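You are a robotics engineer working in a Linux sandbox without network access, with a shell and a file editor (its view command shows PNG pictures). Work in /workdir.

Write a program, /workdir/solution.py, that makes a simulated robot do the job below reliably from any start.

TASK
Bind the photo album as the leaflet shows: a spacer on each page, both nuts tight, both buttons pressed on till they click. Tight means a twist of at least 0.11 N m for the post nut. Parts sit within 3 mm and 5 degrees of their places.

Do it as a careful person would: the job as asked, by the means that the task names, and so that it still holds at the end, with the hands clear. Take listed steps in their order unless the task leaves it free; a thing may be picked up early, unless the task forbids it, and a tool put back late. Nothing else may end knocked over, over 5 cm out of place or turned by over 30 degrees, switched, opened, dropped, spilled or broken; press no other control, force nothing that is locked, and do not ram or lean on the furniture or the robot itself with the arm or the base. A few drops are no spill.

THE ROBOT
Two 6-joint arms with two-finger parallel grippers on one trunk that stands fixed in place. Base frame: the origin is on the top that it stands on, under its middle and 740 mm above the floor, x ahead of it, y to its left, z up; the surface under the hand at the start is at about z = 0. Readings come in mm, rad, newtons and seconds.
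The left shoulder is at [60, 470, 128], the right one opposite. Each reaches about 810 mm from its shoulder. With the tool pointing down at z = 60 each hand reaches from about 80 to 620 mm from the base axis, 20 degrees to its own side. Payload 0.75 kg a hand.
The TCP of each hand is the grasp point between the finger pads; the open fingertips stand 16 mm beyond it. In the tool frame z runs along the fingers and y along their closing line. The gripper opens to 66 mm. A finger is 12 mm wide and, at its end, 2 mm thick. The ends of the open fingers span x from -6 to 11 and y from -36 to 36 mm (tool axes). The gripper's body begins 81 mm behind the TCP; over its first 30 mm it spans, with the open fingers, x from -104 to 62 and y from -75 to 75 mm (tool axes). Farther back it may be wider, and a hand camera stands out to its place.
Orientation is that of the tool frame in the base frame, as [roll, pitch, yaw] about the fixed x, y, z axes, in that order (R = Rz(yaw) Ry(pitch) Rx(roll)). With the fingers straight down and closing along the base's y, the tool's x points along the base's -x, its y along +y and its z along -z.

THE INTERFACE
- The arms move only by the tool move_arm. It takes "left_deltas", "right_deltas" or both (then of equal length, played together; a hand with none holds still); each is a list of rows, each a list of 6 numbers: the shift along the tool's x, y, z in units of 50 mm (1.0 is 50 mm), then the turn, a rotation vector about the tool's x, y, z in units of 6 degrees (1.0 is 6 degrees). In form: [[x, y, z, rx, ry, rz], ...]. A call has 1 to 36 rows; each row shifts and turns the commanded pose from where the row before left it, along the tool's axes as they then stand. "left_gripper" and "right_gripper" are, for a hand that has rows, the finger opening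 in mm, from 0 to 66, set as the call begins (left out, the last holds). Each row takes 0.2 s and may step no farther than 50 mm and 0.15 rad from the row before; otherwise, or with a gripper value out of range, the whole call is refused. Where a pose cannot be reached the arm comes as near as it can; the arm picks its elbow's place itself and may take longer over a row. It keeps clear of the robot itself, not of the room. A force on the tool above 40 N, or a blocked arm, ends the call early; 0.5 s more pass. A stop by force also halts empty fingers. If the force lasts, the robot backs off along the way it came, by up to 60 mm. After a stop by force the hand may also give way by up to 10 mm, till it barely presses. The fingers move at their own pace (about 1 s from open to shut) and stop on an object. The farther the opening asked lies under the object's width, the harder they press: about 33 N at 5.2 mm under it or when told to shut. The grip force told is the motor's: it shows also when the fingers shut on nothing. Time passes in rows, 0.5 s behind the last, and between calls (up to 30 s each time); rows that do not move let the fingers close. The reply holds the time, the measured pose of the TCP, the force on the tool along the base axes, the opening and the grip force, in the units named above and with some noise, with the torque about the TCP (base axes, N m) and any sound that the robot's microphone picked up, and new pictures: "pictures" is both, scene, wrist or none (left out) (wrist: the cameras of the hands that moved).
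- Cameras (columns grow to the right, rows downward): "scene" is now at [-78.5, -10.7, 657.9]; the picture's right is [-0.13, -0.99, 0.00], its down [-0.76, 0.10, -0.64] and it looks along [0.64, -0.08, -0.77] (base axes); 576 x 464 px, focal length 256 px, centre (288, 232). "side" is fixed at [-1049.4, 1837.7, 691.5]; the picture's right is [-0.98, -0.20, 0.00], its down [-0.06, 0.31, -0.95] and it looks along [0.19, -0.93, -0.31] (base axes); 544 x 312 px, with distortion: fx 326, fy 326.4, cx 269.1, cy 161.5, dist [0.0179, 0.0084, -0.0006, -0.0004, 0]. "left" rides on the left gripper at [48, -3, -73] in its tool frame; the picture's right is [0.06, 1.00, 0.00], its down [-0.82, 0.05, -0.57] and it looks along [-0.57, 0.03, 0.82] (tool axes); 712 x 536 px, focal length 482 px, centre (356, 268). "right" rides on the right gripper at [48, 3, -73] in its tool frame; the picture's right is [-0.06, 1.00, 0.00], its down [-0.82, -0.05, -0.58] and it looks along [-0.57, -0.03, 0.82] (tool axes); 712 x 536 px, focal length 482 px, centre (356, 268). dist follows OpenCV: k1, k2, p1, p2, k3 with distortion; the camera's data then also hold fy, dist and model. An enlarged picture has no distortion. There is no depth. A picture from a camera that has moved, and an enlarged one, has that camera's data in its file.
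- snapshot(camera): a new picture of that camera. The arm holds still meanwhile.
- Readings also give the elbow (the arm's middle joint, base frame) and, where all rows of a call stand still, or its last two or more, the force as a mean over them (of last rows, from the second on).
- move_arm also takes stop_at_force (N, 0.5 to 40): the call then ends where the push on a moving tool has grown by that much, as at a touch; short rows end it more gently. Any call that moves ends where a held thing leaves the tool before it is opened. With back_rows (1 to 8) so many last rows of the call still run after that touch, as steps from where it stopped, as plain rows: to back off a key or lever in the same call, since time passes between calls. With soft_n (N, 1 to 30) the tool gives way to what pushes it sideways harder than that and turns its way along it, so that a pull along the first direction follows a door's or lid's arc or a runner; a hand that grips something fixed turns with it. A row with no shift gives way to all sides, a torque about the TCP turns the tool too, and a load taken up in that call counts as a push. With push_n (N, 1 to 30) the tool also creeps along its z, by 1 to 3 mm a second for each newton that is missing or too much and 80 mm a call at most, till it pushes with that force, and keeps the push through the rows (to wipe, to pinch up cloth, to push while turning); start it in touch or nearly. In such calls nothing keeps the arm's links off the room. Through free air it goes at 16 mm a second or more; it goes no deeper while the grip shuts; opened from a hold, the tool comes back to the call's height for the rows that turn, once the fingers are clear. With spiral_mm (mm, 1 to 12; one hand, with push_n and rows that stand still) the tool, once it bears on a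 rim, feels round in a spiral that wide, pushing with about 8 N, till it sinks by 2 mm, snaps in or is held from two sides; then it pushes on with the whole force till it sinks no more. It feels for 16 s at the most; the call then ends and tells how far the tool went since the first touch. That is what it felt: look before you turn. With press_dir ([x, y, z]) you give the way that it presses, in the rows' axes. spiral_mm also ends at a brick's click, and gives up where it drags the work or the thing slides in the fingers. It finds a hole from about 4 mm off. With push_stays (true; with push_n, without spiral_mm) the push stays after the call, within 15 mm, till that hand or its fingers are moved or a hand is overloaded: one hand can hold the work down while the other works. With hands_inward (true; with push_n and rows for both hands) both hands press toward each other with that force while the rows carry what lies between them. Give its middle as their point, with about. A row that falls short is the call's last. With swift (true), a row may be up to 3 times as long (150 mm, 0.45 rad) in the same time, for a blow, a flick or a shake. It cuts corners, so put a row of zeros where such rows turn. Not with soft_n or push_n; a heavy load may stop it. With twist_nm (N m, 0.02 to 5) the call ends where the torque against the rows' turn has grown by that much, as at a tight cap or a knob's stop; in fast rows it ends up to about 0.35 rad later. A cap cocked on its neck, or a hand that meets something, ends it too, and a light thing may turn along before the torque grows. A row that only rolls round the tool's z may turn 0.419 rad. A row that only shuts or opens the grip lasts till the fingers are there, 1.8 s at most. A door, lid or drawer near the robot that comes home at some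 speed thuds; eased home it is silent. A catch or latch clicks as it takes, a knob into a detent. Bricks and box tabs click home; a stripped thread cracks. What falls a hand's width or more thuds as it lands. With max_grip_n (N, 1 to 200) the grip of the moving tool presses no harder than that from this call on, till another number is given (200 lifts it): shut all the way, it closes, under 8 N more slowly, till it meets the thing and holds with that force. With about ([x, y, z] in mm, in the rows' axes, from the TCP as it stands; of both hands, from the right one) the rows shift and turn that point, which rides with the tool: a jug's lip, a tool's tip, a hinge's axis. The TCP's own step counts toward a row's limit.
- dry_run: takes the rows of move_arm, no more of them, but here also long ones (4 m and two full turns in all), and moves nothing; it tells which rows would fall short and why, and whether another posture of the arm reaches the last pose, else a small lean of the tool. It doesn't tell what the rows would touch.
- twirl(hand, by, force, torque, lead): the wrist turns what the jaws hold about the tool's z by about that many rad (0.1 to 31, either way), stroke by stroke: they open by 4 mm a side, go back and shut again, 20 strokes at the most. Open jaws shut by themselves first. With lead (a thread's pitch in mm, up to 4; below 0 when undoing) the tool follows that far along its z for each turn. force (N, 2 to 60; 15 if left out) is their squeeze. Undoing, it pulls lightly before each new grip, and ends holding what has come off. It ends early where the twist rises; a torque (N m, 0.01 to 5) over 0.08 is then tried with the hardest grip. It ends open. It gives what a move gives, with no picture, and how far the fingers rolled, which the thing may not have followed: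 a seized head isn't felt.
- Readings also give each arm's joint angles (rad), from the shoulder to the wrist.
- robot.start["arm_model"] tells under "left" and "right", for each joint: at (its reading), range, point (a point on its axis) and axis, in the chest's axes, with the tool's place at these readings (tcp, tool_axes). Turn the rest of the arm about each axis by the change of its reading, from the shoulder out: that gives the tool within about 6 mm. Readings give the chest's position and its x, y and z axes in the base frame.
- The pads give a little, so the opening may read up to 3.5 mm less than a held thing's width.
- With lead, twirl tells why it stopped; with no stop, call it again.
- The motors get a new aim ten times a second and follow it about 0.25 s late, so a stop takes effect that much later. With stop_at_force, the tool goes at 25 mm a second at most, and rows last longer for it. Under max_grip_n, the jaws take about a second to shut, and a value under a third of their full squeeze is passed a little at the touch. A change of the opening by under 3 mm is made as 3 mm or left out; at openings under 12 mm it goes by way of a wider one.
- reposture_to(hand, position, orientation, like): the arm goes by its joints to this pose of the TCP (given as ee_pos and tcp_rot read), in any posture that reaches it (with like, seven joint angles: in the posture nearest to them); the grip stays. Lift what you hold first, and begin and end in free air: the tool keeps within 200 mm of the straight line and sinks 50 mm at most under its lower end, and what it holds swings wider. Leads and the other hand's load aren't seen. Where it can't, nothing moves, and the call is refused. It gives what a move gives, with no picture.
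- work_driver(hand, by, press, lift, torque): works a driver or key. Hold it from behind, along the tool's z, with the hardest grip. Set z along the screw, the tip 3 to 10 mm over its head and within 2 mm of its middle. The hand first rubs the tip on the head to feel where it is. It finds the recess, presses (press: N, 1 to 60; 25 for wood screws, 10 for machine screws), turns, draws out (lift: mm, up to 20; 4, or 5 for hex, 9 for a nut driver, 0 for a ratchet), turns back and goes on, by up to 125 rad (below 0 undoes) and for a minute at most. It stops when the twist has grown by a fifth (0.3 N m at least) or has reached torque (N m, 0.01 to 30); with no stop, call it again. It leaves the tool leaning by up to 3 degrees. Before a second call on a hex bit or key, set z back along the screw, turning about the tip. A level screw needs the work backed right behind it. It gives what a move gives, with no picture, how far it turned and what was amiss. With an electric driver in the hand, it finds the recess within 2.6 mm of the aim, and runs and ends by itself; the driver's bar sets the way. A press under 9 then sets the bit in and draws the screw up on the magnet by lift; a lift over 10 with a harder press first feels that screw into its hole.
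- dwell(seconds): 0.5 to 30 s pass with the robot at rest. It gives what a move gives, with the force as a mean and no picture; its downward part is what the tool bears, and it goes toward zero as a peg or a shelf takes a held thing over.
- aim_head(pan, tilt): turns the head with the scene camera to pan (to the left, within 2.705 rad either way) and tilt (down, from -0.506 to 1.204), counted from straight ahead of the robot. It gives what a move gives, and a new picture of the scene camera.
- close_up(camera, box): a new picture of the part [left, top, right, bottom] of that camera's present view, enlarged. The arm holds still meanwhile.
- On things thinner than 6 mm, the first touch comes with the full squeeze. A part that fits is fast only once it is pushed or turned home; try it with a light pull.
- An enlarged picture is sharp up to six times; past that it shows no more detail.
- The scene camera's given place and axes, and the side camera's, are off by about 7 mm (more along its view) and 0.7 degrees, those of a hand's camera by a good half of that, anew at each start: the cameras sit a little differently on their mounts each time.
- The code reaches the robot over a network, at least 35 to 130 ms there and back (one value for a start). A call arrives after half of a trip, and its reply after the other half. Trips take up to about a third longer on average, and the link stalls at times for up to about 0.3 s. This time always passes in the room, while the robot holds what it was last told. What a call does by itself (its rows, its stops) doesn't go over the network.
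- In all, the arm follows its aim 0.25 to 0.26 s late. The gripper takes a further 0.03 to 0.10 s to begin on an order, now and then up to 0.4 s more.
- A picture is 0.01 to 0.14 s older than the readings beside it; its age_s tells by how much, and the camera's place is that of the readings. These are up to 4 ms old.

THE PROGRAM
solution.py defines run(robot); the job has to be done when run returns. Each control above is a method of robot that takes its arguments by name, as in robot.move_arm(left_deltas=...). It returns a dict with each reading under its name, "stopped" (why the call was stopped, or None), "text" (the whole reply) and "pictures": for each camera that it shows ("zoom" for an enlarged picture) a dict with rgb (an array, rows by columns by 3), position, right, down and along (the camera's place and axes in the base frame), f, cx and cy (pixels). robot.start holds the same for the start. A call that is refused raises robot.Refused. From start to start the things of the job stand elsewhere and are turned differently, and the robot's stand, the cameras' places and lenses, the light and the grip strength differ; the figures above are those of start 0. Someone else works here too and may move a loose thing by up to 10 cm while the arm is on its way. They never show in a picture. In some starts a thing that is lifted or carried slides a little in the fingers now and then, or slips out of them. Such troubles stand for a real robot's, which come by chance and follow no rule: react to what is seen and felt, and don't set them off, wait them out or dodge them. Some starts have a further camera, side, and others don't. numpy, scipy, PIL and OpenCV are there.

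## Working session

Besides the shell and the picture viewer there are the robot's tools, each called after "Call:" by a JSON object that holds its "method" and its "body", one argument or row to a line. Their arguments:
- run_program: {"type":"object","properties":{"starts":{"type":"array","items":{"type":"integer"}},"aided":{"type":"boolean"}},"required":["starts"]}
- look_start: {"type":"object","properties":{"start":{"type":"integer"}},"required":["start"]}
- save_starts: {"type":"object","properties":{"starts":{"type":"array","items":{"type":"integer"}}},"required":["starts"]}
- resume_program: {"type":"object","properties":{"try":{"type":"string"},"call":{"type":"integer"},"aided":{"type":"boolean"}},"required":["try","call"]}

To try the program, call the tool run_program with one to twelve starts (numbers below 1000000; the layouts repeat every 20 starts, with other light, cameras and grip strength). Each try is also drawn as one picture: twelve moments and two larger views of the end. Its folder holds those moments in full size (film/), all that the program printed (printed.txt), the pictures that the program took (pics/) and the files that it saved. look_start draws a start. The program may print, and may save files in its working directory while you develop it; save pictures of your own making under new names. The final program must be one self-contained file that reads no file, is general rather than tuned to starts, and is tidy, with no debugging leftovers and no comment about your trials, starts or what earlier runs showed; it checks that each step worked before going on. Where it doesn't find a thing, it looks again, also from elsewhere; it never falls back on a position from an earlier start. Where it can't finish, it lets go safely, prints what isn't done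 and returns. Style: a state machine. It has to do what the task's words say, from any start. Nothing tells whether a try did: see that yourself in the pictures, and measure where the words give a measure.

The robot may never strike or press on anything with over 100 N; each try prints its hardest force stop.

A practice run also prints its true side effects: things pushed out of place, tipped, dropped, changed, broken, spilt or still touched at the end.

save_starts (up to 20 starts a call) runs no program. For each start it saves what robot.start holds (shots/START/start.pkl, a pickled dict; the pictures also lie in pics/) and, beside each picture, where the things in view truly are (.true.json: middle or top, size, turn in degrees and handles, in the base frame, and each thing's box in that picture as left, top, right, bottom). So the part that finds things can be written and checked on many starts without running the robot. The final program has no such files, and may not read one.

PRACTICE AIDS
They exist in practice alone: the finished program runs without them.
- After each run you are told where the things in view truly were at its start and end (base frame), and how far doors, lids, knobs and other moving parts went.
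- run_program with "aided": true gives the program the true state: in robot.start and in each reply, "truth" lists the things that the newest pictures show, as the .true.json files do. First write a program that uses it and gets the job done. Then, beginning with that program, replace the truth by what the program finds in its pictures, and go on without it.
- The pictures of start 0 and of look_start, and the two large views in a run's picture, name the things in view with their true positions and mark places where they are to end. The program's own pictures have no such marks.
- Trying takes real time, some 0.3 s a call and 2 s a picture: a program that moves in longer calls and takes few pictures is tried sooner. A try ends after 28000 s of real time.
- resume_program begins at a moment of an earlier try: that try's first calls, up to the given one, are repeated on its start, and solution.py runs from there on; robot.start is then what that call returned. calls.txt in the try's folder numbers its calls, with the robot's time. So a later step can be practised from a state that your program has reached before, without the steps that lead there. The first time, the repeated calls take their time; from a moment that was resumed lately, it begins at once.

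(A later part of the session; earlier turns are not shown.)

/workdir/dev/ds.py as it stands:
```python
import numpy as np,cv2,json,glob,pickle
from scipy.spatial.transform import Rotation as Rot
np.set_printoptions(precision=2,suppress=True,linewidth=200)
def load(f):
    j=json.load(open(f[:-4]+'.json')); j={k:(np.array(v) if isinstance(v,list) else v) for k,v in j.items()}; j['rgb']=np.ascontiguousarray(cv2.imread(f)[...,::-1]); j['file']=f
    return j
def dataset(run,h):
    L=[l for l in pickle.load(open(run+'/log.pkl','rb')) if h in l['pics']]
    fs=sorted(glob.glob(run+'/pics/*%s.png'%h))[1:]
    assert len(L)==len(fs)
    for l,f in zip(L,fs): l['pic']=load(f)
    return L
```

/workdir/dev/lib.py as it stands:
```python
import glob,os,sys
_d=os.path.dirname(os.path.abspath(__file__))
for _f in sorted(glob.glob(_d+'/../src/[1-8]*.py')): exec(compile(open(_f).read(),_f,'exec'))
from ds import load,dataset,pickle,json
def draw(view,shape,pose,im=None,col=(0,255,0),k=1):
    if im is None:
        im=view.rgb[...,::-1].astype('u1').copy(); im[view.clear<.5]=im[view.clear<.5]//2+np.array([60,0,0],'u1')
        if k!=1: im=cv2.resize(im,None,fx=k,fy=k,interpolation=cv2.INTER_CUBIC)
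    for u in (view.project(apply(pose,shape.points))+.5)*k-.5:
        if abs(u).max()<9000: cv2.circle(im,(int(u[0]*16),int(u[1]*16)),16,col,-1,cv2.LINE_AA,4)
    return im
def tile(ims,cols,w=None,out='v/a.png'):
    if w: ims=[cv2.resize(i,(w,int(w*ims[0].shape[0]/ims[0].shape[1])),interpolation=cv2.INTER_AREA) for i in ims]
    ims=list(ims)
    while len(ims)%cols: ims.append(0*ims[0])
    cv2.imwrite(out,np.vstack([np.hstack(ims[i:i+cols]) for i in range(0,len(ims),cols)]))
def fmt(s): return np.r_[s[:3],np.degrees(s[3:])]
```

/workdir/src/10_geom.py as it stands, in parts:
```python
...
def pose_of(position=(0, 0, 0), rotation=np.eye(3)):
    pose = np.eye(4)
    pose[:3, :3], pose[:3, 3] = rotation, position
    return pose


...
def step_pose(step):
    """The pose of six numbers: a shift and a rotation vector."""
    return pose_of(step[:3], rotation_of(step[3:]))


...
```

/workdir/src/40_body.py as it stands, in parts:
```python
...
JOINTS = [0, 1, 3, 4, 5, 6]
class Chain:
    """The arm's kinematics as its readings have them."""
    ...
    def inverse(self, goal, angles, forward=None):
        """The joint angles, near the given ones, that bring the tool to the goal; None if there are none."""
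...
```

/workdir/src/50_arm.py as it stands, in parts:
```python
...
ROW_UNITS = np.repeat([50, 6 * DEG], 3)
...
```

```bash
cd /workdir && sed -n '212,266p;420,458p' runs/023_start11/dbg.txt | cut -c1-150
```

```text
[345] == THREAD the purple page clock 541.8
[347] held 0.99 163 1.0 [ 0.55  0.65  0.09 -0.31 -0.23 -0.42] 57.3 11.6
[351]   above [ 0.52 -0.16  1.16  0.72 -0.15  0.92]
[352]   push [ 1.71 -0.52  1.55  1.68 -0.52  1.81] [6.9, -10.6, 1.3]
[353]   push [ 1.74 -1.47  0.2   1.73 -1.46  0.94] [7.0, -11.1, 3.2]
[354]   push [ 1.74 -1.5   0.06  1.75 -1.5   1.16] [4.0, -5.8, 2.5]
[355]   push [ 1.8  -1.68 -0.39  1.88 -1.66  1.78] [6.0, -9.6, 5.8]
[356]   push [ 1.63 -1.73 -0.63  1.74 -1.7   2.14] [4.6, -9.3, 6.7]
[357] held 0.98 160 1.0 [-0.06  0.14 -0.86  0.31  1.24  0.17] 57.3 12.4
[357]   holes [ 1.35 -1.5  -0.33  1.87 -1.49 -0.02]
[357] STALL
[361] held 0.97 157 1.0 [ 0.01  0.01  0.21  0.03 -0.24  0.01] 57.3 12.2
[366]   above [ 1.69 -1.86  0.25  1.46 -1.8   3.91]
[367]   push [ 1.64 -1.92 -0.69  1.48 -1.84  3.81] [5.8, -7.4, 7.9]
[368] held 0.96 164 1.0 [-0.    0.04 -1.73  0.17  2.15  0.05] 57.3 12.0
[368]   holes [ 1.72 -1.94 -0.1   1.7  -1.94 -0.1 ]
[368] STALL
[371] held 0.95 161 0.92 [ 0.    0.02  0.06  0.03 -0.05  0.01] 57.3 11.7
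[377]   above [ 1.05 -1.84  0.21  1.25 -1.77  4.19]
[378]   push [ 1.2  -2.23 -0.56  1.43 -2.15  3.54] [5.3, -8.9, 6.3]
[379] held 0.92 179 0.92 [-0.01  0.04 -1.61  0.14  2.02  0.05] 57.3 12.3
[379]   holes [ 1.29 -2.26 -0.02  1.7  -2.25  0.1 ]
[379] STALL
[382] held 0.92 178 0.96 [ 0.    0.01  0.02  0.   -0.02 -0.  ] 57.3 12.3
[387]   above [ 0.93 -2.03 -0.35  1.03 -2.01  1.78]
[388]   push [ 1.19 -2.13 -0.43  1.34 -2.1   2.06] [4.7, -6.4, 7.8]
[389] held 0.9 174 0.88 [-0.    0.03 -0.91  0.24  1.2   0.06] 57.3 12.4
[389]   holes [ 1.36 -2.27  0.    1.65 -2.27 -0.02]
[389] STALL
[392] held 0.92 179 0.96 [-0.02  0.02  0.13  0.04 -0.11  0.01] 57.3 12.2
[397]   above [ 0.7  -1.37  1.94  1.15 -1.34  4.43]
[398]   push [ 1.29 -0.83  0.04  2.04 -0.79  2.77] [4.7, -8.0, 1.7]
[399]   push [ 1.41 -0.87 -0.2   2.19 -0.81  3.01] [5.1, -8.5, 3.3]
[400]   push [ 1.19 -0.97 -0.97  1.44 -0.9   3.12] [3.8, -7.8, 4.9]
[401]   push [ 1.2  -1.05 -1.04  1.46 -0.98  2.92] [2.3, -3.7, 5.1]
[402]   push [ 1.74 -1.51 -2.    2.04 -1.41  2.69] [1.6, -2.6, 7.4]
[403] held 0.91 176 0.96 [-0.13  0.28 -1.    1.18  1.89  0.34] 57.3 11.8
[403]   holes [ 1.3  -1.31 -0.75  2.48 -1.28  0.23]
[403] STALL
[407] held 0.91 177 0.84 [-0.04  0.03  1.64 -0.18 -1.83  0.01] 57.3 11.7
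[408] held 0.91 177 0.92 [-0.   -0.01  0.01  0.05 -0.01 -0.  ] 57.3 12.4
[411]   above [ 1.21 -1.86  2.11  1.39 -1.85  2.48]
[412]   push [ 1.56 -1.36 -0.23  1.58 -1.36  0.03] [6.0, -7.5, 5.1]
[413]   push [ 1.64 -1.22 -0.63  1.93 -1.22 -0.26] [4.9, -6.9, 6.6]
[414] held 0.91 177 0.84 [ 0.01 -0.02 -0.1   0.04  0.13  0.01] 57.3 12.2
[414]   holes [ 1.52 -1.23 -0.68  1.83 -1.22 -0.58]
[414] STALL
[417] held 0.91 177 0.92 [-0.    0.02 -0.11 -0.03  0.11 -0.  ] 57.3 12.1
[422]   above [ 1.31 -2.14  0.08  1.05 -2.13  1.9 ]
[423]   push [ 1.43 -2.14 -0.2   1.21 -2.13  1.74] [-0.3, -1.5, 5.2]
[424]   push [ 1.65 -2.23 -0.19  1.46 -2.22  1.87] [2.6, -3.8, 8.0]
[425] held 0.86 166 0.96 [ 0.02 -0.01 -0.83  0.15  1.    0.  ] 57.3 11.9
[425]   holes [ 1.83 -2.34 -0.03  1.66 -2.34  0.05]
[425] STALL
[428] SETBACK it does not go on
[703] == THREAD the left nut clock 973.4
[705] held 0.82 37 0.75 [-0.26  0.05 -0.18 -0.    0.   -0.  ] 18.9 15.0
[705] cover 1.0 27 1.0 [-0.51 -0.32 -0.2   0.08 -0.08 -0.14]
[707] held 0.87 39 0.81 [ 0.   -0.01  0.03 -0.   -0.   -0.  ] 18.9 16.0
[712]   above [ 1.25 -2.75  2.05]
[713]   push [ 0.99 -2.32 -0.63] [6.1, -10.1, 6.6]
[714] held 0.76 34 0.56 [-0.02  0.12  0.03  0.   -0.   -0.  ] 18.9 16.0
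[714]   holes [ 1.05 -2.39 -0.64]
[714] STALL
[717] held 0.93 42 0.81 [-0.05 -0.24 -0.12  0.    0.    0.  ] 18.9 15.8
[721]   above [ 1.12 -1.17 -0.65]
[722]   push [ 1.29 -1.41 -1.52] [6.6, -9.6, 5.4]
[723]   push [ 1.33 -1.37 -1.75] [6.8, -8.2, 7.1]
[724] held 0.87 39 0.81 [ 0.1   0.15  0.2   0.   -0.    0.  ] 18.9 15.3
[724]   holes [ 1.07 -1.17 -1.75]
[724] STALL
[727] held 0.91 41 0.75 [-0.18 -0.16 -0.34 -0.   -0.    0.  ] 18.9 15.6
[731]   above [ 0.53 -1.03 -1.6 ]
[732]   push [ 0.44 -0.82 -1.93] [8.5, -11.5, 2.9]
[733]   push [ 0.66 -0.95 -2.06] [4.6, -5.9, 2.2]
[734]   push [ 1.25 -1.39 -2.21] [5.2, -8.3, 6.2]
[735] held 0.8 35 0.75 [ 0.39  0.19  0.49 -0.    0.    0.  ] 18.9 15.3
[735]   holes [ 0.94 -0.71 -3.03]
[735] == RUN_DOWN the left nut clock 1008.1
[744]   regrip [ 0.95 -3.14  0.04] False
[750]   regrip [ 1.21 -1.82 -1.66] False
[756]   regrip [ 0.9  -2.34 -5.61] False
[762]   regrip [ 1.25 -2.1  -4.32] False
[763] SETBACK the fingers do not come down beside it
[763] == RECOVER the left nut clock 1037.5
[764] == CHECK the left nut clock 1039.0
[765] seat 0.84 54 1.0 yellow [ 0.08  0.59  4.09 -0.14 -0.09 -0.  ]
[765] == RUN_DOWN the left nut clock 1046.3
[773]   regrip [ 1.23 -2.27 -0.66] False
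[780]   regrip [ 1.87 -3.96  0.43] False
[787]   regrip [ 1.47 -1.41 -5.55] False
[793]   regrip [ 1.96 -3.13 -2.61] False
[794] SETBACK the fingers do not come down beside it
[794] == RECOVER the left nut clock 1075.5
```

```bash
cd /workdir && cat > dev/r1.py <<'E'
from lib import *
np.set_printoptions(precision=1,suppress=True,linewidth=220)
def trace(run,s,hand):
    C=pickle.load(open('runs/%s_start%d/calls.pkl'%(run,s),'rb'))
    st=pickle.load(open('shots/%d/start.pkl'%(s if s<36 else s%20),'rb')); ch=Chain(st,hand)
    rp=lambda r: pose_of(r[hand+'_ee_pos'],Rotation.from_euler('xyz',r[hand+'_tcp_rot']).as_matrix())
    cmd=None; out=[]
    for i,(n,k,r) in enumerate(C):
        if hand+'_ee_pos' not in r: continue
        if cmd is None: cmd=rp(st)
        rows=k.get(hand+'_deltas') if n=='move_arm' else None
        if rows is None: continue
        for row in rows: cmd=cmd@step_pose(np.array(row)*ROW_UNITS)
        if 'commanded pose is now the measured' in r['text']: cmd=rp(r)
        q0=np.array(r[hand+'_joint angles'])[JOINTS]; q=ch.inverse(rp(r),q0); qc=ch.inverse(cmd,q0)
        out.append(dict(i=i+1,k=k,r=r,q=q,qc=qc,cmd=cmd,pose=rp(r),rows=len(rows)))
    return out
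if __name__=='__main__':
    run,s,hand,a,b=sys.argv[1],int(sys.argv[2]),sys.argv[3],int(sys.argv[4]),int(sys.argv[5]); T=trace(run,s,hand)
    for p,t in zip(T,T[1:]):
        if a<=t['i']<=b and t['qc'] is not None and p['qc'] is not None:
            print(t['i'],'%2d'%t['rows'],'dcmd',1e3*(t['qc']-p['qc']),'dq',1e3*(t['q']-p['q']),'lag',1e3*(t['qc']-t['q']),'pos',t['pose'][:3,3],'F',np.array(t['r'][hand+'_wrist_force']))
E
python3 dev/r1.py 023 11 left 345 392
```

```text
345  3 dcmd [ -19.9  -82.6 -105.2  -11.1  187.3    1.4] dq [ -21.6  -80.9 -104.3   -3.6  189.2   -8.6] lag [  1.3 -10.  -16.9 -15.2   5.1  13.2] pos [367.3 271.9 105.6] F [-0.2 -0.2 -4.3]
346  9 dcmd [  429.7   743.9 -1202.9  -100.6   481.6   459. ] dq [  431.2   706.6 -1173.1  -114.    465.8   467.2] lag [ -0.2  27.2 -46.6  -1.8  20.9   5. ] pos [376.3   9.1 118.4] F [-6.5 12.7 -2.5]
347  4 dcmd [ -29.3  -40.   136.8   88.5 -102.9  -43.8] dq [-25.   -4.9 108.1  84.6 -93.6 -34.3] lag [ -4.5  -7.8 -17.9   2.1  11.6  -4.5] pos [372.5   9.8  86.8] F [ 3.2 -5.7 -1.6]
348  2 dcmd [  0.   -3.   25.5  -4.2 -22.9  -4.9] dq [  0.1   0.9  11.1  -2.3 -16.2  -3.8] lag [ -4.6 -11.7  -3.5   0.2   4.9  -5.6] pos [373.3   9.3  83. ] F [  8.7 -13.1   0. ]
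349  1 dcmd [  0.   -2.3  19.3  -2.5 -17.    0. ] dq [ -0.9   0.   12.7   0.5 -13.7  -1.9] lag [ -3.7 -14.    3.2  -2.8   1.5  -3.7] pos [373.6   9.5  79.2] F [  8.2 -11.9   0.5]
350  1 dcmd [  0.   -3.5  17.1  -1.1 -13.6   0.3] dq [  0.1  -1.6  20.7  -0.1 -15.6  -0.7] lag [ -3.8 -15.9  -0.4  -3.8   3.5  -2.7] pos [372.8  10.6  73.9] F [  8.6 -13.1   0.2]
351  1 dcmd [ 0.   0.4  9.5 -1.7 -9.8  0.9] dq [ 0.6 -1.2 10.8 -4.8 -7.7  2.4] lag [ -4.3 -14.3  -1.6  -0.7   1.4  -4.2] pos [372.9  11.6  71.4] F [ 3.  -5.8 -2.3]
352  1 dcmd [ 0.   2.6  5.3  1.9 -8.  -0.8] dq [-1.  -1.7  1.9 -1.1 -5.9 -2.6] lag [ -3.4 -10.1   1.8   2.3  -0.6  -2.4] pos [374.   11.3  71.8] F [  6.9 -10.6   1.3]
353  1 dcmd [  0.    0.4   9.5   5.4 -10.1  -0.6] dq [ 0.1  1.1  2.3  2.2 -6.7  0.4] lag [ -3.4 -10.8   9.    5.5  -4.1  -3.4] pos [374.   10.4  70.5] F [  7.  -11.1   3.2]
354  1 dcmd [  0.   -1.4  13.1   2.8 -11.8  -0. ] dq [-0.6 -2.5  5.   1.6 -5.  -0.4] lag [ -2.8  -9.6  17.2   6.7 -10.9  -3.1] pos [374.   10.4  70.4] F [ 4.  -5.8  2.5]
355  1 dcmd [  0.   -1.3  12.9   2.8 -11.7  -0.2] dq [ -0.2  -9.8  19.5   0.7 -20.    1.1] lag [-2.6 -1.1 10.5  8.9 -2.6 -4.3] pos [374.   10.3  70. ] F [ 6.  -9.6  5.8]
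356  1 dcmd [  0.   -1.5  13.5   2.6 -12.   -0.5] dq [ -0.1  -5.7  11.2   1.  -10.8   0.6] lag [-2.4  3.  12.8 10.5 -3.9 -5.4] pos [373.8  10.3  69.8] F [ 4.6 -9.3  6.7]
357  2 dcmd [ 0. -0. -0. -0. -0.  0.] dq [-0.9 -0.   0.6  3.1  0.2 -1.2] lag [-1.5  3.  12.2  7.4 -4.1 -4.2] pos [373.6  10.4  69.6] F [ 4.6 -8.4  6.7]
358  2 dcmd [  0.1 -21.6 -13.1   0.3  34.7  -2.1] dq [-0.5 -2.1  5.6  5.4 15.6  0.1] lag [ -1.  -16.5  -6.5   2.2  15.   -6.5] pos [370.6  13.6  68.9] F [ 3.2 -5.3 -4. ]
359  1 dcmd [ 0.  -9.9 -8.2  0.1 18.1 -1.1] dq [ 4.8 -5.1 -9.9  4.4 25.  -1. ] lag [ -5.8 -21.3  -4.8  -2.    8.1  -6.6] pos [366.4  13.7  74.6] F [ 0.6 -3.3 -3.7]
360  1 dcmd [ 0.  -9.3 -9.4  0.1 18.7 -1.1] dq [  1.  -11.1  -4.3  -0.7  18.5   0. ] lag [ -6.8 -19.5  -9.9  -1.2   8.2  -7.8] pos [364.9  15.3  82. ] F [ 1.9 -5.6 -3.3]
361  3 dcmd [-13.7  28.4 -57.3   9.7  14.1 -14.4] dq [-16.2  -0.2 -51.    4.9  18.2 -17.8] lag [ -4.3   9.1 -16.3   3.5   4.1  -4.3] pos [375.5  13.6  97.4] F [-7.1 10.7 -3.4]
362  2 dcmd [  0.1   5.5  13.   16.8 -18.9  -2.8] dq [ -0.9   3.2   1.5  20.8 -15.3  -9. ] lag [-3.3 11.5 -4.8 -0.5  0.5  1.8] pos [373.9   9.4  95.1] F [-1.   2.   1.3]
363  2 dcmd [  0.    0.3  23.4  -3.8 -23.5   5.5] dq [  0.2   2.1  13.9  -3.4 -18.3   2.1] lag [-3.5  9.7  4.6 -0.8 -4.7  5.2] pos [374.7   9.2  89.8] F [ 0.9 -2.1  3.5]
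364  2 dcmd [  0.   -0.4  25.   -0.6 -24.4   4. ] dq [ -0.4   4.3  15.5  -0.1 -19.8   0.4] lag [-3.1  4.9 14.1 -1.3 -9.3  8.9] pos [375.1   9.   82.8] F [ 0.7 -2.6  3.2]
365  1 dcmd [  0.   -3.5  23.9   0.6 -20.3   3.2] dq [ -0.1   0.5  28.6   0.3 -22.7   0.7] lag [-2.9  0.9  9.4 -1.  -6.8 11.4] pos [374.   10.6  73.9] F [ 2.3 -3.5  2.1]
366  1 dcmd [  0.   -1.1  12.6   0.4 -11.4   2.5] dq [  0.3   0.1  10.3  -1.2 -12.3   2.9] lag [-3.2 -0.2 11.6  0.6 -6.  11. ] pos [374.1  10.6  70.8] F [ 2.7 -5.7  4.6]
367  1 dcmd [  0.   -1.1  12.7   1.3 -11.5   1. ] dq [ -0.1  -7.5  17.    0.6 -17.5   0.6] lag [-3.   6.2  7.3  1.4  0.  11.4] pos [374.   10.6  69.9] F [ 5.8 -7.4  7.9]
368  2 dcmd [-0. -0.  0.  0. -0. -0.] dq [-0.1  0.7 -1.2  0.   0.6 -0.1] lag [-3.   5.5  8.5  1.4 -0.5 11.4] pos [374.1  10.5  69.9] F [ 4.8 -6.6  6.8]
369  2 dcmd [ -0.1 -22.8 -11.    0.2  33.8  -1.3] dq [-0.2 -0.7 -0.   2.5 21.9  1.6] lag [ -2.9 -16.6  -2.5  -0.9  11.4   8.5] pos [371.4  13.9  70.1] F [ 4.4 -6.7 -2. ]
370  1 dcmd [ -0.  -10.5  -7.1   0.1  17.7  -0.7] dq [  0.8 -13.3  -0.8   1.9  16.8   4. ] lag [ -3.7 -13.8  -8.8  -2.7  12.2   3.9] pos [369.4  15.5  77.6] F [ 1.1 -3.6 -2.9]
371  4 dcmd [ -5.4  -9.  -38.8   1.9  12.  -10.4] dq [ -3.5  -9.4 -24.6  -2.4  20.   -3.9] lag [ -5.6 -13.4 -22.9   1.6   4.2  -2.6] pos [372.5  15.2  90.2] F [-0.4 -0.2 -3.8]
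372  2 dcmd [ -0.   18.5 -11.8   8.4  -7.   -6. ] dq [ -1.3   2.1 -21.7   8.3  -0.8  -8.7] lag [ -4.3   3.  -13.    1.7  -2.    0.1] pos [374.4  10.7  95.7] F [-6.8  8.4 -1.4]
373  2 dcmd [  0.    1.6  20.8   2.5 -22.4   1.1] dq [ -0.4  -1.8   4.7   1.9 -21.2  -1.6] lag [-3.8  6.4  3.1  2.3 -3.2  2.8] pos [376.1   7.9  95.5] F [ 2.9 -4.5  2.6]
374  2 dcmd [  0.   -5.9  35.5   1.8 -29.7   2. ] dq [ -0.2   0.9  31.6  -1.3 -27.2   0.6] lag [-3.7 -0.3  7.   5.4 -5.6  4.1] pos [375.5   9.4  85.5] F [ 3.4 -4.8  1.4]
375  2 dcmd [  0.   -2.4  25.3   3.5 -22.9   0.7] dq [ -0.3  -0.8  33.2   5.7 -32.    0.7] lag [-3.3 -1.9 -0.9  3.2  3.4  4.2] pos [374.    9.9  76. ] F [ 5.3 -7.2  1.1]
376  1 dcmd [  0.   -3.2  16.8  -1.4 -13.5   0.9] dq [ 0.3  1.4  8.5 -0.7 -9.   1.6] lag [-3.6 -6.6  7.4  2.5 -1.1  3.5] pos [373.8  10.1  72.7] F [ 4.3 -6.9  1.7]
377  1 dcmd [  0.   -2.4  15.2  -1.4 -12.8   0.3] dq [ -1.1  -7.4  20.7   2.1 -18.   -0.9] lag [-2.6 -1.6  1.9 -1.   4.2  4.6] pos [373.4  11.   70.6] F [ 6.  -8.4  4.4]
378  1 dcmd [  0.   -0.2  10.9  -0.5 -10.8  -0.4] dq [ 1.   0.   2.8 -2.  -5.3  1.5] lag [-3.5 -1.8 10.   0.5 -1.2  2.8] pos [373.5  10.6  69.8] F [ 5.3 -8.9  6.3]
379  2 dcmd [ 0.  0. -0. -0.  0.  0.] dq [-0.2 -1.3  2.6  0.3 -3.4 -0.1] lag [-3.3 -0.4  7.5  0.2  2.2  2.9] pos [373.6  10.5  69.8] F [ 4.7 -9.2  4.9]
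380  2 dcmd [  0.1 -22.8 -11.7   0.2  34.5  -0.7] dq [ 0.3 -8.   5.4  2.4 23.7 -0.2] lag [ -3.5 -15.2  -9.6  -2.   12.9   2.3] pos [370.   14.8  72.2] F [ 5.  -8.1 -1.8]
381  1 dcmd [  0.  -10.6  -7.4   0.1  18.   -0.4] dq [ -0.4 -12.7  -2.6   1.7  16.5  -0. ] lag [ -3.1 -13.1 -14.4  -3.7  14.4   2. ] pos [368.8  16.4  79.8] F [ 2.2 -4.6 -3.9]
382  3 dcmd [ -8.   21.2 -49.6  10.3  20.3 -10.6] dq [ -8.1  -0.1 -48.8   9.4  32.9  -8.5] lag [ -3.1   8.2 -15.2  -2.8   1.8  -0.1] pos [373.6  14.   94.6] F [-6.7  9.6 -1.5]
383  2 dcmd [ -0.    9.9   4.9   8.  -14.9  -4.9] dq [ 0.3 10.4 -5.  -1.8 -6.5  1.6] lag [-3.4  7.7 -5.3  7.  -6.6 -6.6] pos [374.9  12.4  90.5] F [-5.6  7.8 -1.4]
384  2 dcmd [ -0.    5.   14.5   9.6 -19.5  -4.9] dq [ -0.1   3.    4.6  10.  -24.2  -6.8] lag [-3.2  9.7  4.7  6.7 -1.9 -4.8] pos [375.4   8.3  87.8] F [ 0.9 -1.7  2.8]
385  2 dcmd [ -0.   -3.4  30.2  -1.  -26.9   0.5] dq [ -0.8   2.7  28.8   2.1 -24.   -1.5] lag [-2.5  3.6  6.1  3.6 -4.8 -2.8] pos [374.3  10.   77.6] F [ 2.  -4.2  2.4]
386  1 dcmd [ -0.   -3.5  17.4  -1.2 -13.9   0.3] dq [  0.3  -0.2  14.6  -0.  -14.3   0.3] lag [-2.8  0.3  9.   2.4 -4.4 -2.9] pos [373.8  10.4  73.4] F [ 2.3 -3.8  1.7]
387  1 dcmd [ -0.   -2.   14.5  -2.1 -12.5   0.4] dq [ -0.1  -1.3  14.2   0.  -12.9  -0.1] lag [-2.7 -0.4  9.3  0.3 -4.  -2.4] pos [373.4  11.1  69.9] F [ 6.2 -9.3  6.9]
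388  1 dcmd [ -0.   -0.1  10.9  -1.8 -10.7   0.1] dq [ 0.4 -3.2  6.5 -1.6 -8.   0.9] lag [-3.1  2.7 13.7  0.1 -6.7 -3.2] pos [373.6  11.   69.8] F [ 4.7 -6.4  7.8]
389  2 dcmd [ 0.  0. -0. -0. -0.  0.] dq [-0.1  1.2 -2.2  0.   1.  -0.1] lag [-3.   1.5 16.   0.  -7.7 -3.1] pos [373.8  10.8  69.8] F [ 4.1 -6.2  6.6]
390  2 dcmd [  0.1 -23.4 -10.8  -0.   34.2   0.1] dq [-0.8 -3.   4.3  2.8 19.  -2.2] lag [ -2.1 -18.9   0.8  -2.8   7.4  -0.8] pos [371.1  14.6  69.8] F [ 4.9 -8.  -1.6]
391  1 dcmd [  0.  -10.9  -6.9  -0.   17.8   0. ] dq [ -0.2 -13.5   0.4   1.5  14.2   1.5] lag [ -1.9 -16.3  -6.5  -4.3  11.   -2.3] pos [369.7  16.3  76.9] F [ 3.6 -6.2 -3.4]
392  4 dcmd [ -4.7  -7.1 -43.3   2.1  16.9  -6.2] dq [  0.2  -6.6 -38.   -4.8  28.3  -9.3] lag [ -6.8 -16.8 -11.7   2.5  -0.4   0.8] pos [372.4  13.8  92. ] F [ 2.2 -3.5 -2.8]
```

```bash
cd /workdir && awk '/== LOCATE the purple page/{f=1} f' runs/023_start0/dbg.txt | grep -v "push\|reply" | cut -c1-170 | head -190
```

```text
[303] == LOCATE the purple page clock 494.4
[305] examine the purple page [365.  220.   18.5] -> 0.96 199 0.96 purple [364.08 221.57  19.14] 0.03 -90.53
[305] == PICK the purple page clock 502.2
[312] down [ 1.01 -0.66 -2.51] False
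[313] shut 57.3 18.2 [ 0.94 -0.57 -3.04]
[314] SETBACK stopped in row 6 (left hand): the held thing left the tool; the commanded pose is now the measured one
[314] == RECOVER the purple page clock 512.9
[315] == CHECK the purple page clock 514.3
[317] seat 0.69 144 1.0 kraft [-0.38 -0.14 -3.56  4.7   0.13  0.05]
[318] seat 0.69 144 1.0 kraft [-0.75 -0.12 -3.4   4.84  0.22  0.09]
[318] == LOCATE the purple page clock 519.6
[320] examine the purple page [362.63 220.75  10.  ] -> 0.94 194 0.96 purple [361.66 222.05  18.81] 0.08 -91.6
[320] == PICK the purple page clock 524.3
[326] down [ 3.65 -1.07  0.87] False
[327] shut 57.3 19.0 [ 3.24 -1.06  0.28]
[329] == THREAD the purple page clock 534.0
[331] held 0.96 154 0.92 [ 0.73  1.69  0.22  0.05  0.   -1.75] 57.3 18.3
[332] held 0.96 155 0.96 [ 0.01  0.   -0.01  0.01  0.01  0.01] 57.3 19.2
[337]   above [ 0.76 -0.33  1.84  1.2  -0.32  2.63]
[340] held 0.93 134 0.6 [-0.04  0.04  1.28  0.37 -1.39  0.03] 57.3 18.7
[340]   holes [-0.35 -0.72 -4.67  0.2  -0.64 -0.39]
[340] STALL
[343] held 0.94 132 1.0 [-0.02  0.05  1.41  0.25 -1.64  0.09] 57.3 18.1
[344] held 0.98 137 1.0 [ 0.    0.   -0.   -0.02 -0.03 -0.  ] 57.3 18.6
[347]   above [ 0.81 -0.97  0.05  0.51 -0.96  1.09]
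[350] held 0.97 136 1.0 [-0.14  0.27 -0.43  0.23  0.72  0.3 ] 57.3 19.1
[350]   holes [ 1.11 -1.62 -0.16  1.75 -1.62  0.32]
[350] STALL
[354] held 0.96 132 1.0 [-0.02  0.04  0.82  0.16 -0.92  0.04] 57.3 17.8
[358]   above [ 1.47 -0.82  0.6   1.11 -0.79  3.09]
[364] held 0.91 140 0.62 [-0.26  0.63 -1.96  0.62  2.87  0.6 ] 57.0 17.7
[364]   holes [ 1.59 -1.47  0.14  3.61 -1.47  0.51]
[364] STALL
[368] held 0.95 134 1.0 [-0.07  0.07  1.17  0.21 -1.3   0.08] 57.0 17.7
[372]   above [ 0.56 -0.97  0.23  0.7  -0.91  4.2 ]
[376] held 0.96 136 1.0 [-0.01  0.01 -0.05 -0.02  0.07 -0.  ] 57.0 17.5
[376]   holes [ 1.17 -1.46  0.13  1.44 -1.34  5.43]
[376] STALL
[380] held 0.93 131 1.0 [ 0.01  0.   -0.04 -0.01  0.03  0.01] 57.0 17.3
[383]   above [ 0.08 -1.61  1.42 -0.11 -1.59  3.08]
[389] held 0.93 125 0.69 [-0.2   0.08  3.09  0.47 -3.4   0.11] 57.0 17.7
[389]   holes [ 0.65 -1.98 -8.79  0.88 -1.65  0.15]
[389] STALL
[391] held 0.94 126 0.92 [ 0.02 -0.01 -0.04 -0.    0.01  0.03] 57.0 17.5
[395]   above [ 0.93 -0.65  2.32  1.47 -0.66  2.75]
[400] held 0.98 130 1.0 [-0.02  0.03  0.36  0.05 -0.4   0.01] 57.0 17.9
[400]   holes [ 1.21 -1.29  0.13  1.66 -1.27  2.66]
[400] STALL
[402] SETBACK it does not go on
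[402] == RECOVER the purple page clock 603.7
[403] == SET_DOWN the purple page clock 604.8
[413] set [ 1.75 -1.66 -0.28] False
[415] == LOCATE the purple page clock 618.2
[417] examine the purple page [361.66 222.05  18.81] -> 0.96 198 0.96 purple [362.53 220.9   19.05] 0.07 -90.32
[417] == PICK the purple page clock 621.2
[424] down [ 1.16 -0.91 -0.59] False
[425] shut 57.3 18.7 [ 1.14 -0.96 -1.1 ]
[427] == THREAD the purple page clock 632.4
[428] SETBACK a place is out of the reach of the left hand
[428] == RECOVER the purple page clock 634.8
[434] == SET_DOWN the purple page clock 639.7
[445] set [ 2.2  -1.83 -1.19] True
[447] == LOCATE the purple page clock 653.7
[449] examine the purple page [362.53 220.9   19.05] -> 0.97 202 0.96 purple [364.42 219.55  18.86] 0.08 -89.57
[449] == PICK the purple page clock 656.7
[456] down [ 0.17 -0.98  0.6 ] False
[457] shut 57.0 17.0 [-0.45 -1.47 -1.  ]
[459] == THREAD the purple page clock 668.1
[461] held 0.97 138 0.93 [ 0.31 -0.18 -0.06 -0.08 -0.03  0.45] 57.0 17.1
[464]   above [ 2.39 -2.31  0.76  2.82 -2.25 -2.96]
[467] held 0.98 132 1.0 [-0.07  0.    1.55 -0.2  -1.73 -0.01] 57.0 16.5
[467]   holes [ 2.45 -2.04  0.33  2.32 -2.03  1.26]
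[467] STALL
[470] held 0.96 130 1.0 [ 0.01 -0.02  0.02  0.01 -0.01  0.01] 57.0 16.8
[474]   above [ 0.81 -2.1   0.19  0.85 -2.09  1.73]
[476] held 0.97 137 1.0 [ 0.    0.   -0.8   0.18  0.94 -0.02] 57.0 17.3
[476]   holes [ 1.24 -2.27  0.14  1.06 -2.26  0.49]
[476] STALL
[479] held 0.93 131 1.0 [-0.02 -0.01  0.01 -0.01  0.04  0.01] 57.0 17.2
[484]   above [ 0.27 -2.39  1.44  0.62 -2.37  3.45]
[486] held 0.94 137 0.76 [ 0.03 -0.   -0.88  0.24  0.99 -0.  ] 57.0 16.9
[486]   holes [ 1.12 -2.44 -0.05  1.15 -2.44  0.21]
[486] STALL
[489] held 0.96 135 1.0 [ 0.02  0.    0.13 -0.04 -0.17 -0.02] 57.0 17.4
[495]   above [ 1.4  -1.35 -0.02  2.15 -1.3   3.41]
[498] held 0.96 137 0.87 [-0.01 -0.   -0.05  0.03  0.07 -0.  ] 57.0 17.0
[498]   holes [ 1.77 -1.84 -0.02  2.48 -1.76  4.24]
[498] STALL
[501] held 0.9 130 0.81 [-0.   -0.01 -0.03 -0.01  0.05 -0.  ] 57.0 16.9
[506]   above [-0.   -2.82  0.03 -0.07 -2.8   2.17]
[508] held 0.97 150 0.96 [-0.02  0.   -0.89  0.17  1.07 -0.01] 57.0 17.0
[508]   holes [ 0.51 -3.03  0.03 -0.05 -3.03  0.26]
[508] STALL
[511] held 0.92 142 1.0 [-0.    0.    0.12 -0.09 -0.09  0.01] 57.0 17.5
[515]   above [ 1.7  -2.47  1.12  1.95 -2.46  2.83]
[517] held 0.97 151 0.96 [ 0.01 -0.01 -0.26  0.14  0.25 -0.01] 57.0 17.4
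[517]   holes [ 1.78 -2.44 -0.22  1.86 -2.43  1.47]
[517] STALL
[520] held 0.91 142 1.0 [ 0.02 -0.   -0.02 -0.06  0.01 -0.  ] 57.0 17.5
[526]   above [ 1.47 -1.3   1.23  2.89 -1.24  5.14]
[530] held 0.96 150 0.96 [-0.02  0.   -0.06  0.02  0.1  -0.01] 57.0 16.5
[530]   holes [ 1.54 -2.28  0.08  2.28 -2.16  5.34]
[530] STALL
[533] held 0.93 145 0.96 [ 0.02  0.   -0.06 -0.02  0.05  0.  ] 57.0 17.4
[537]   above [ 0.77 -1.88  2.25  1.4  -1.86  4.16]
[541] held 0.93 132 0.54 [-0.07 -0.07  1.41 -0.07 -1.56 -0.08] 57.0 16.8
[541]   holes [ 0.42 -2.4  -5.07  0.44 -2.32 -0.55]
[541] STALL
[543] SETBACK it does not go on
[543] == RECOVER the purple page clock 750.5
[544] == SET_DOWN the purple page clock 751.5
[554] set [ 2.96 -2.17  0.2 ] True
[556] == LOCATE the purple page clock 764.7
[558] examine the purple page [364.42 219.55  18.86] -> 0.95 197 0.96 purple [366.32 217.94  18.8 ] 0.03 -88.18
[558] == PICK the purple page clock 767.5
[566] down [ 1.48 -1.78  0.67] False
[567] shut 57.0 17.4 [ 1.55 -1.9   0.13]
[569] == THREAD the purple page clock 779.6
[571] held 0.97 149 0.96 [ 0.3   0.7   0.21  0.07 -0.   -0.78] 57.0 18.0
[574]   above [ 0.15 -0.89  3.84  0.57 -0.8  -0.89]
[579] held 0.94 131 0.69 [-0.12 -0.04  1.88  0.37 -2.07 -0.03] 57.0 17.5
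[579]   holes [ 1.1  -1.95 -7.26  0.98 -1.95 -7.13]
[579] == LOWER the purple page clock 791.3
[580] lowered [ 0.73 -2.    3.09] True
[582] == CHECK the purple page clock 794.3
[583] seat 0.93 193 0.96 purple [ 2.03  0.27  5.57 12.16 -0.01 -0.43]
[583] == PUSH the purple page clock 795.7
[590] == CHECK the purple page clock 802.4
[591] seat 0.98 202 0.96 purple [ 1.6   0.26 -0.36  0.    0.06  0.02]
[591] == LOCATE the spacer on the purple page clock 803.8
[593] examine the spacer on the purple page [410.  331.   19.5] -> 0.98 87 1.0 kraft [408.85 331.28  20.18] 0.24 -0.52
[593] == PICK the spacer on the purple page clock 813.1
[601] down [ 2.13 -1.47 -0.49] False
[602] shut 13.2 16.1 [ 1.67 -0.76 -1.14]
[604] == THREAD the spacer on the purple page clock 825.1
[606] held 0.89 66 0.88 [-0.16 -0.48  1.09 -0.16 -0.75  0.55] 13.2 15.9
[609]   above [-0.21 -0.64  4.15  0.47 -0.55 -0.52]
[613] held 0.88 64 0.69 [-0.04 -0.67  0.08  1.5  -0.06 -0.73] 13.2 15.9
[613]   holes [ 2.24 -1.37  0.48  0.9  -1.27 -4.14]
[613] STALL
[617] held 0.93 71 0.88 [ 0.16  0.52 -0.36 -0.71  0.2   0.54] 13.2 16.1
[621]   above [ 1.96 -3.2   0.02  1.62 -3.2   1.28]
[623] held 0.92 70 0.81 [-0.11 -0.02 -0.21 -0.04  0.46 -0.  ] 13.2 15.7
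[623]   holes [ 2.04 -3.08  0.29  1.56 -3.08  0.99]
[623] STALL
[626] held 0.91 69 0.81 [ 0.07 -0.01 -0.08 -0.15 -0.01 -0.01] 13.2 15.6
[631]   above [ 0.41 -2.47  0.64  0.7  -2.43  3.62]
[634] held 0.87 66 0.65 [-0.06  0.   -0.02 -0.25  0.11 -0.  ] 13.2 15.5
[634]   holes [ 1.02 -2.88  0.53  1.02 -2.84  3.86]
[634] STALL
[637] held 0.92 70 0.85 [ 0.23  0.03 -0.24  0.47 -0.11  0.  ] 13.2 15.9
[642]   above [ 1.68 -2.86 -0.22  2.16 -2.85  1.45]
[644] held 0.82 63 0.54 [-1.17 -0.1  -0.15 -1.12  1.05 -0.03] 13.2 16.6
[644]   holes [ 1.54 -1.74  0.61  1.96 -1.74  0.47]
[644] STALL
[648] held 0.96 74 0.92 [ 1.    0.3  -0.02  1.52 -0.38  0.3 ] 13.2 15.5
[652]   above [ 1.89 -2.01  0.45  2.27 -2.01  1.93]
[654] held 0.84 66 0.5 [-0.81 -0.12 -0.6  -1.59  0.91 -0.16] 13.2 15.5
[654]   holes [ 2.03 -1.49  0.49  2.25 -1.49  0.68]
[654] STALL
[657] held 0.94 73 0.85 [ 0.7   0.01  0.39  0.72 -0.32  0.06] 13.2 15.9
[661]   above [ 2.79 -2.63  0.6   3.51 -2.63  2.13]
[664] held 0.84 69 0.5 [-0.13 -0.06 -1.34 -0.44  1.65 -0.11] 13.2 15.7
[664]   holes [ 2.41 -2.62  0.47  2.64 -2.62  0.37]
[664] STALL
[667] held 0.92 76 0.77 [ 0.41  0.3  -0.14  0.52 -0.12  0.33] 13.2 16.2
[671]   above [ 2.52 -2.2   0.8   3.07 -2.2   1.35]
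[673] held 0.86 70 0.56 [-0.14 -0.09 -0.22  0.26  0.5  -0.07] 13.2 15.9
[673]   holes [ 2.79 -2.67  0.33  3.1  -2.67  0.34]
[673] STALL
[676] held 0.89 73 0.76 [ 0.06  0.01  0.28 -0.09 -0.36 -0.01] 13.2 16.4
[680]   above [ 2.9  -2.44  1.33  2.87 -2.42  3.43]
[683] held 0.82 66 0.52 [ 0.5  -0.1  -1.37 -0.43  1.72 -0.12] 13.2 15.9
[683]   holes [ 2.88 -3.38  0.36  2.78 -3.38  0.2 ]
[683] STALL
[686] SETBACK it does not go on
[686] == RECOVER the spacer on the purple page clock 908.8
[687] == SET_DOWN the spacer on the purple page clock 909.7
[697] set [ 3.44 -2.07  3.29] True
[699] == LOCATE the spacer on the purple page clock 924.6
[701] examine the spacer on the purple page [408.85 331.28  20.18] -> 0.96 93 1.0 kraft [411.99 329.29  20.06] 0.27 -0.24
[701] == PICK the spacer on the purple page clock 927.6
[708] down [ 1.41 -1.09 -0.42] False
[709] shut 13.2 19.3 [ 1.46 -1.16 -0.98]
[711] == THREAD the spacer on the purple page clock 938.3
[713] held 0.93 67 0.96 [-0.07 -1.47 -0.96  1.83  1.84  0.13] 13.2 18.7
[717]   above [ 2.53 -1.46  6.33  3.3  -1.18 -1.85]
[720] held 0.92 49 0.92 [-0.35 -0.04  3.49 -1.55 -3.55 -0.06] 13.2 18.8
[720]   holes [ 2.08 -1.19  0.52  1.86 -1.19  0.86]
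[720] STALL
```

```bash
cd /workdir && ls && wc -l src/*
```

```text
__pycache__
dev
pics
runs
shots
solution.py
src
start0
v
  107 src/10_geom.py
  114 src/20_shapes.py
  195 src/30_vision.py
   82 src/40_body.py
  229 src/50_arm.py
  250 src/60_scout.py
  378 src/70_binder.py
 1355 total
```

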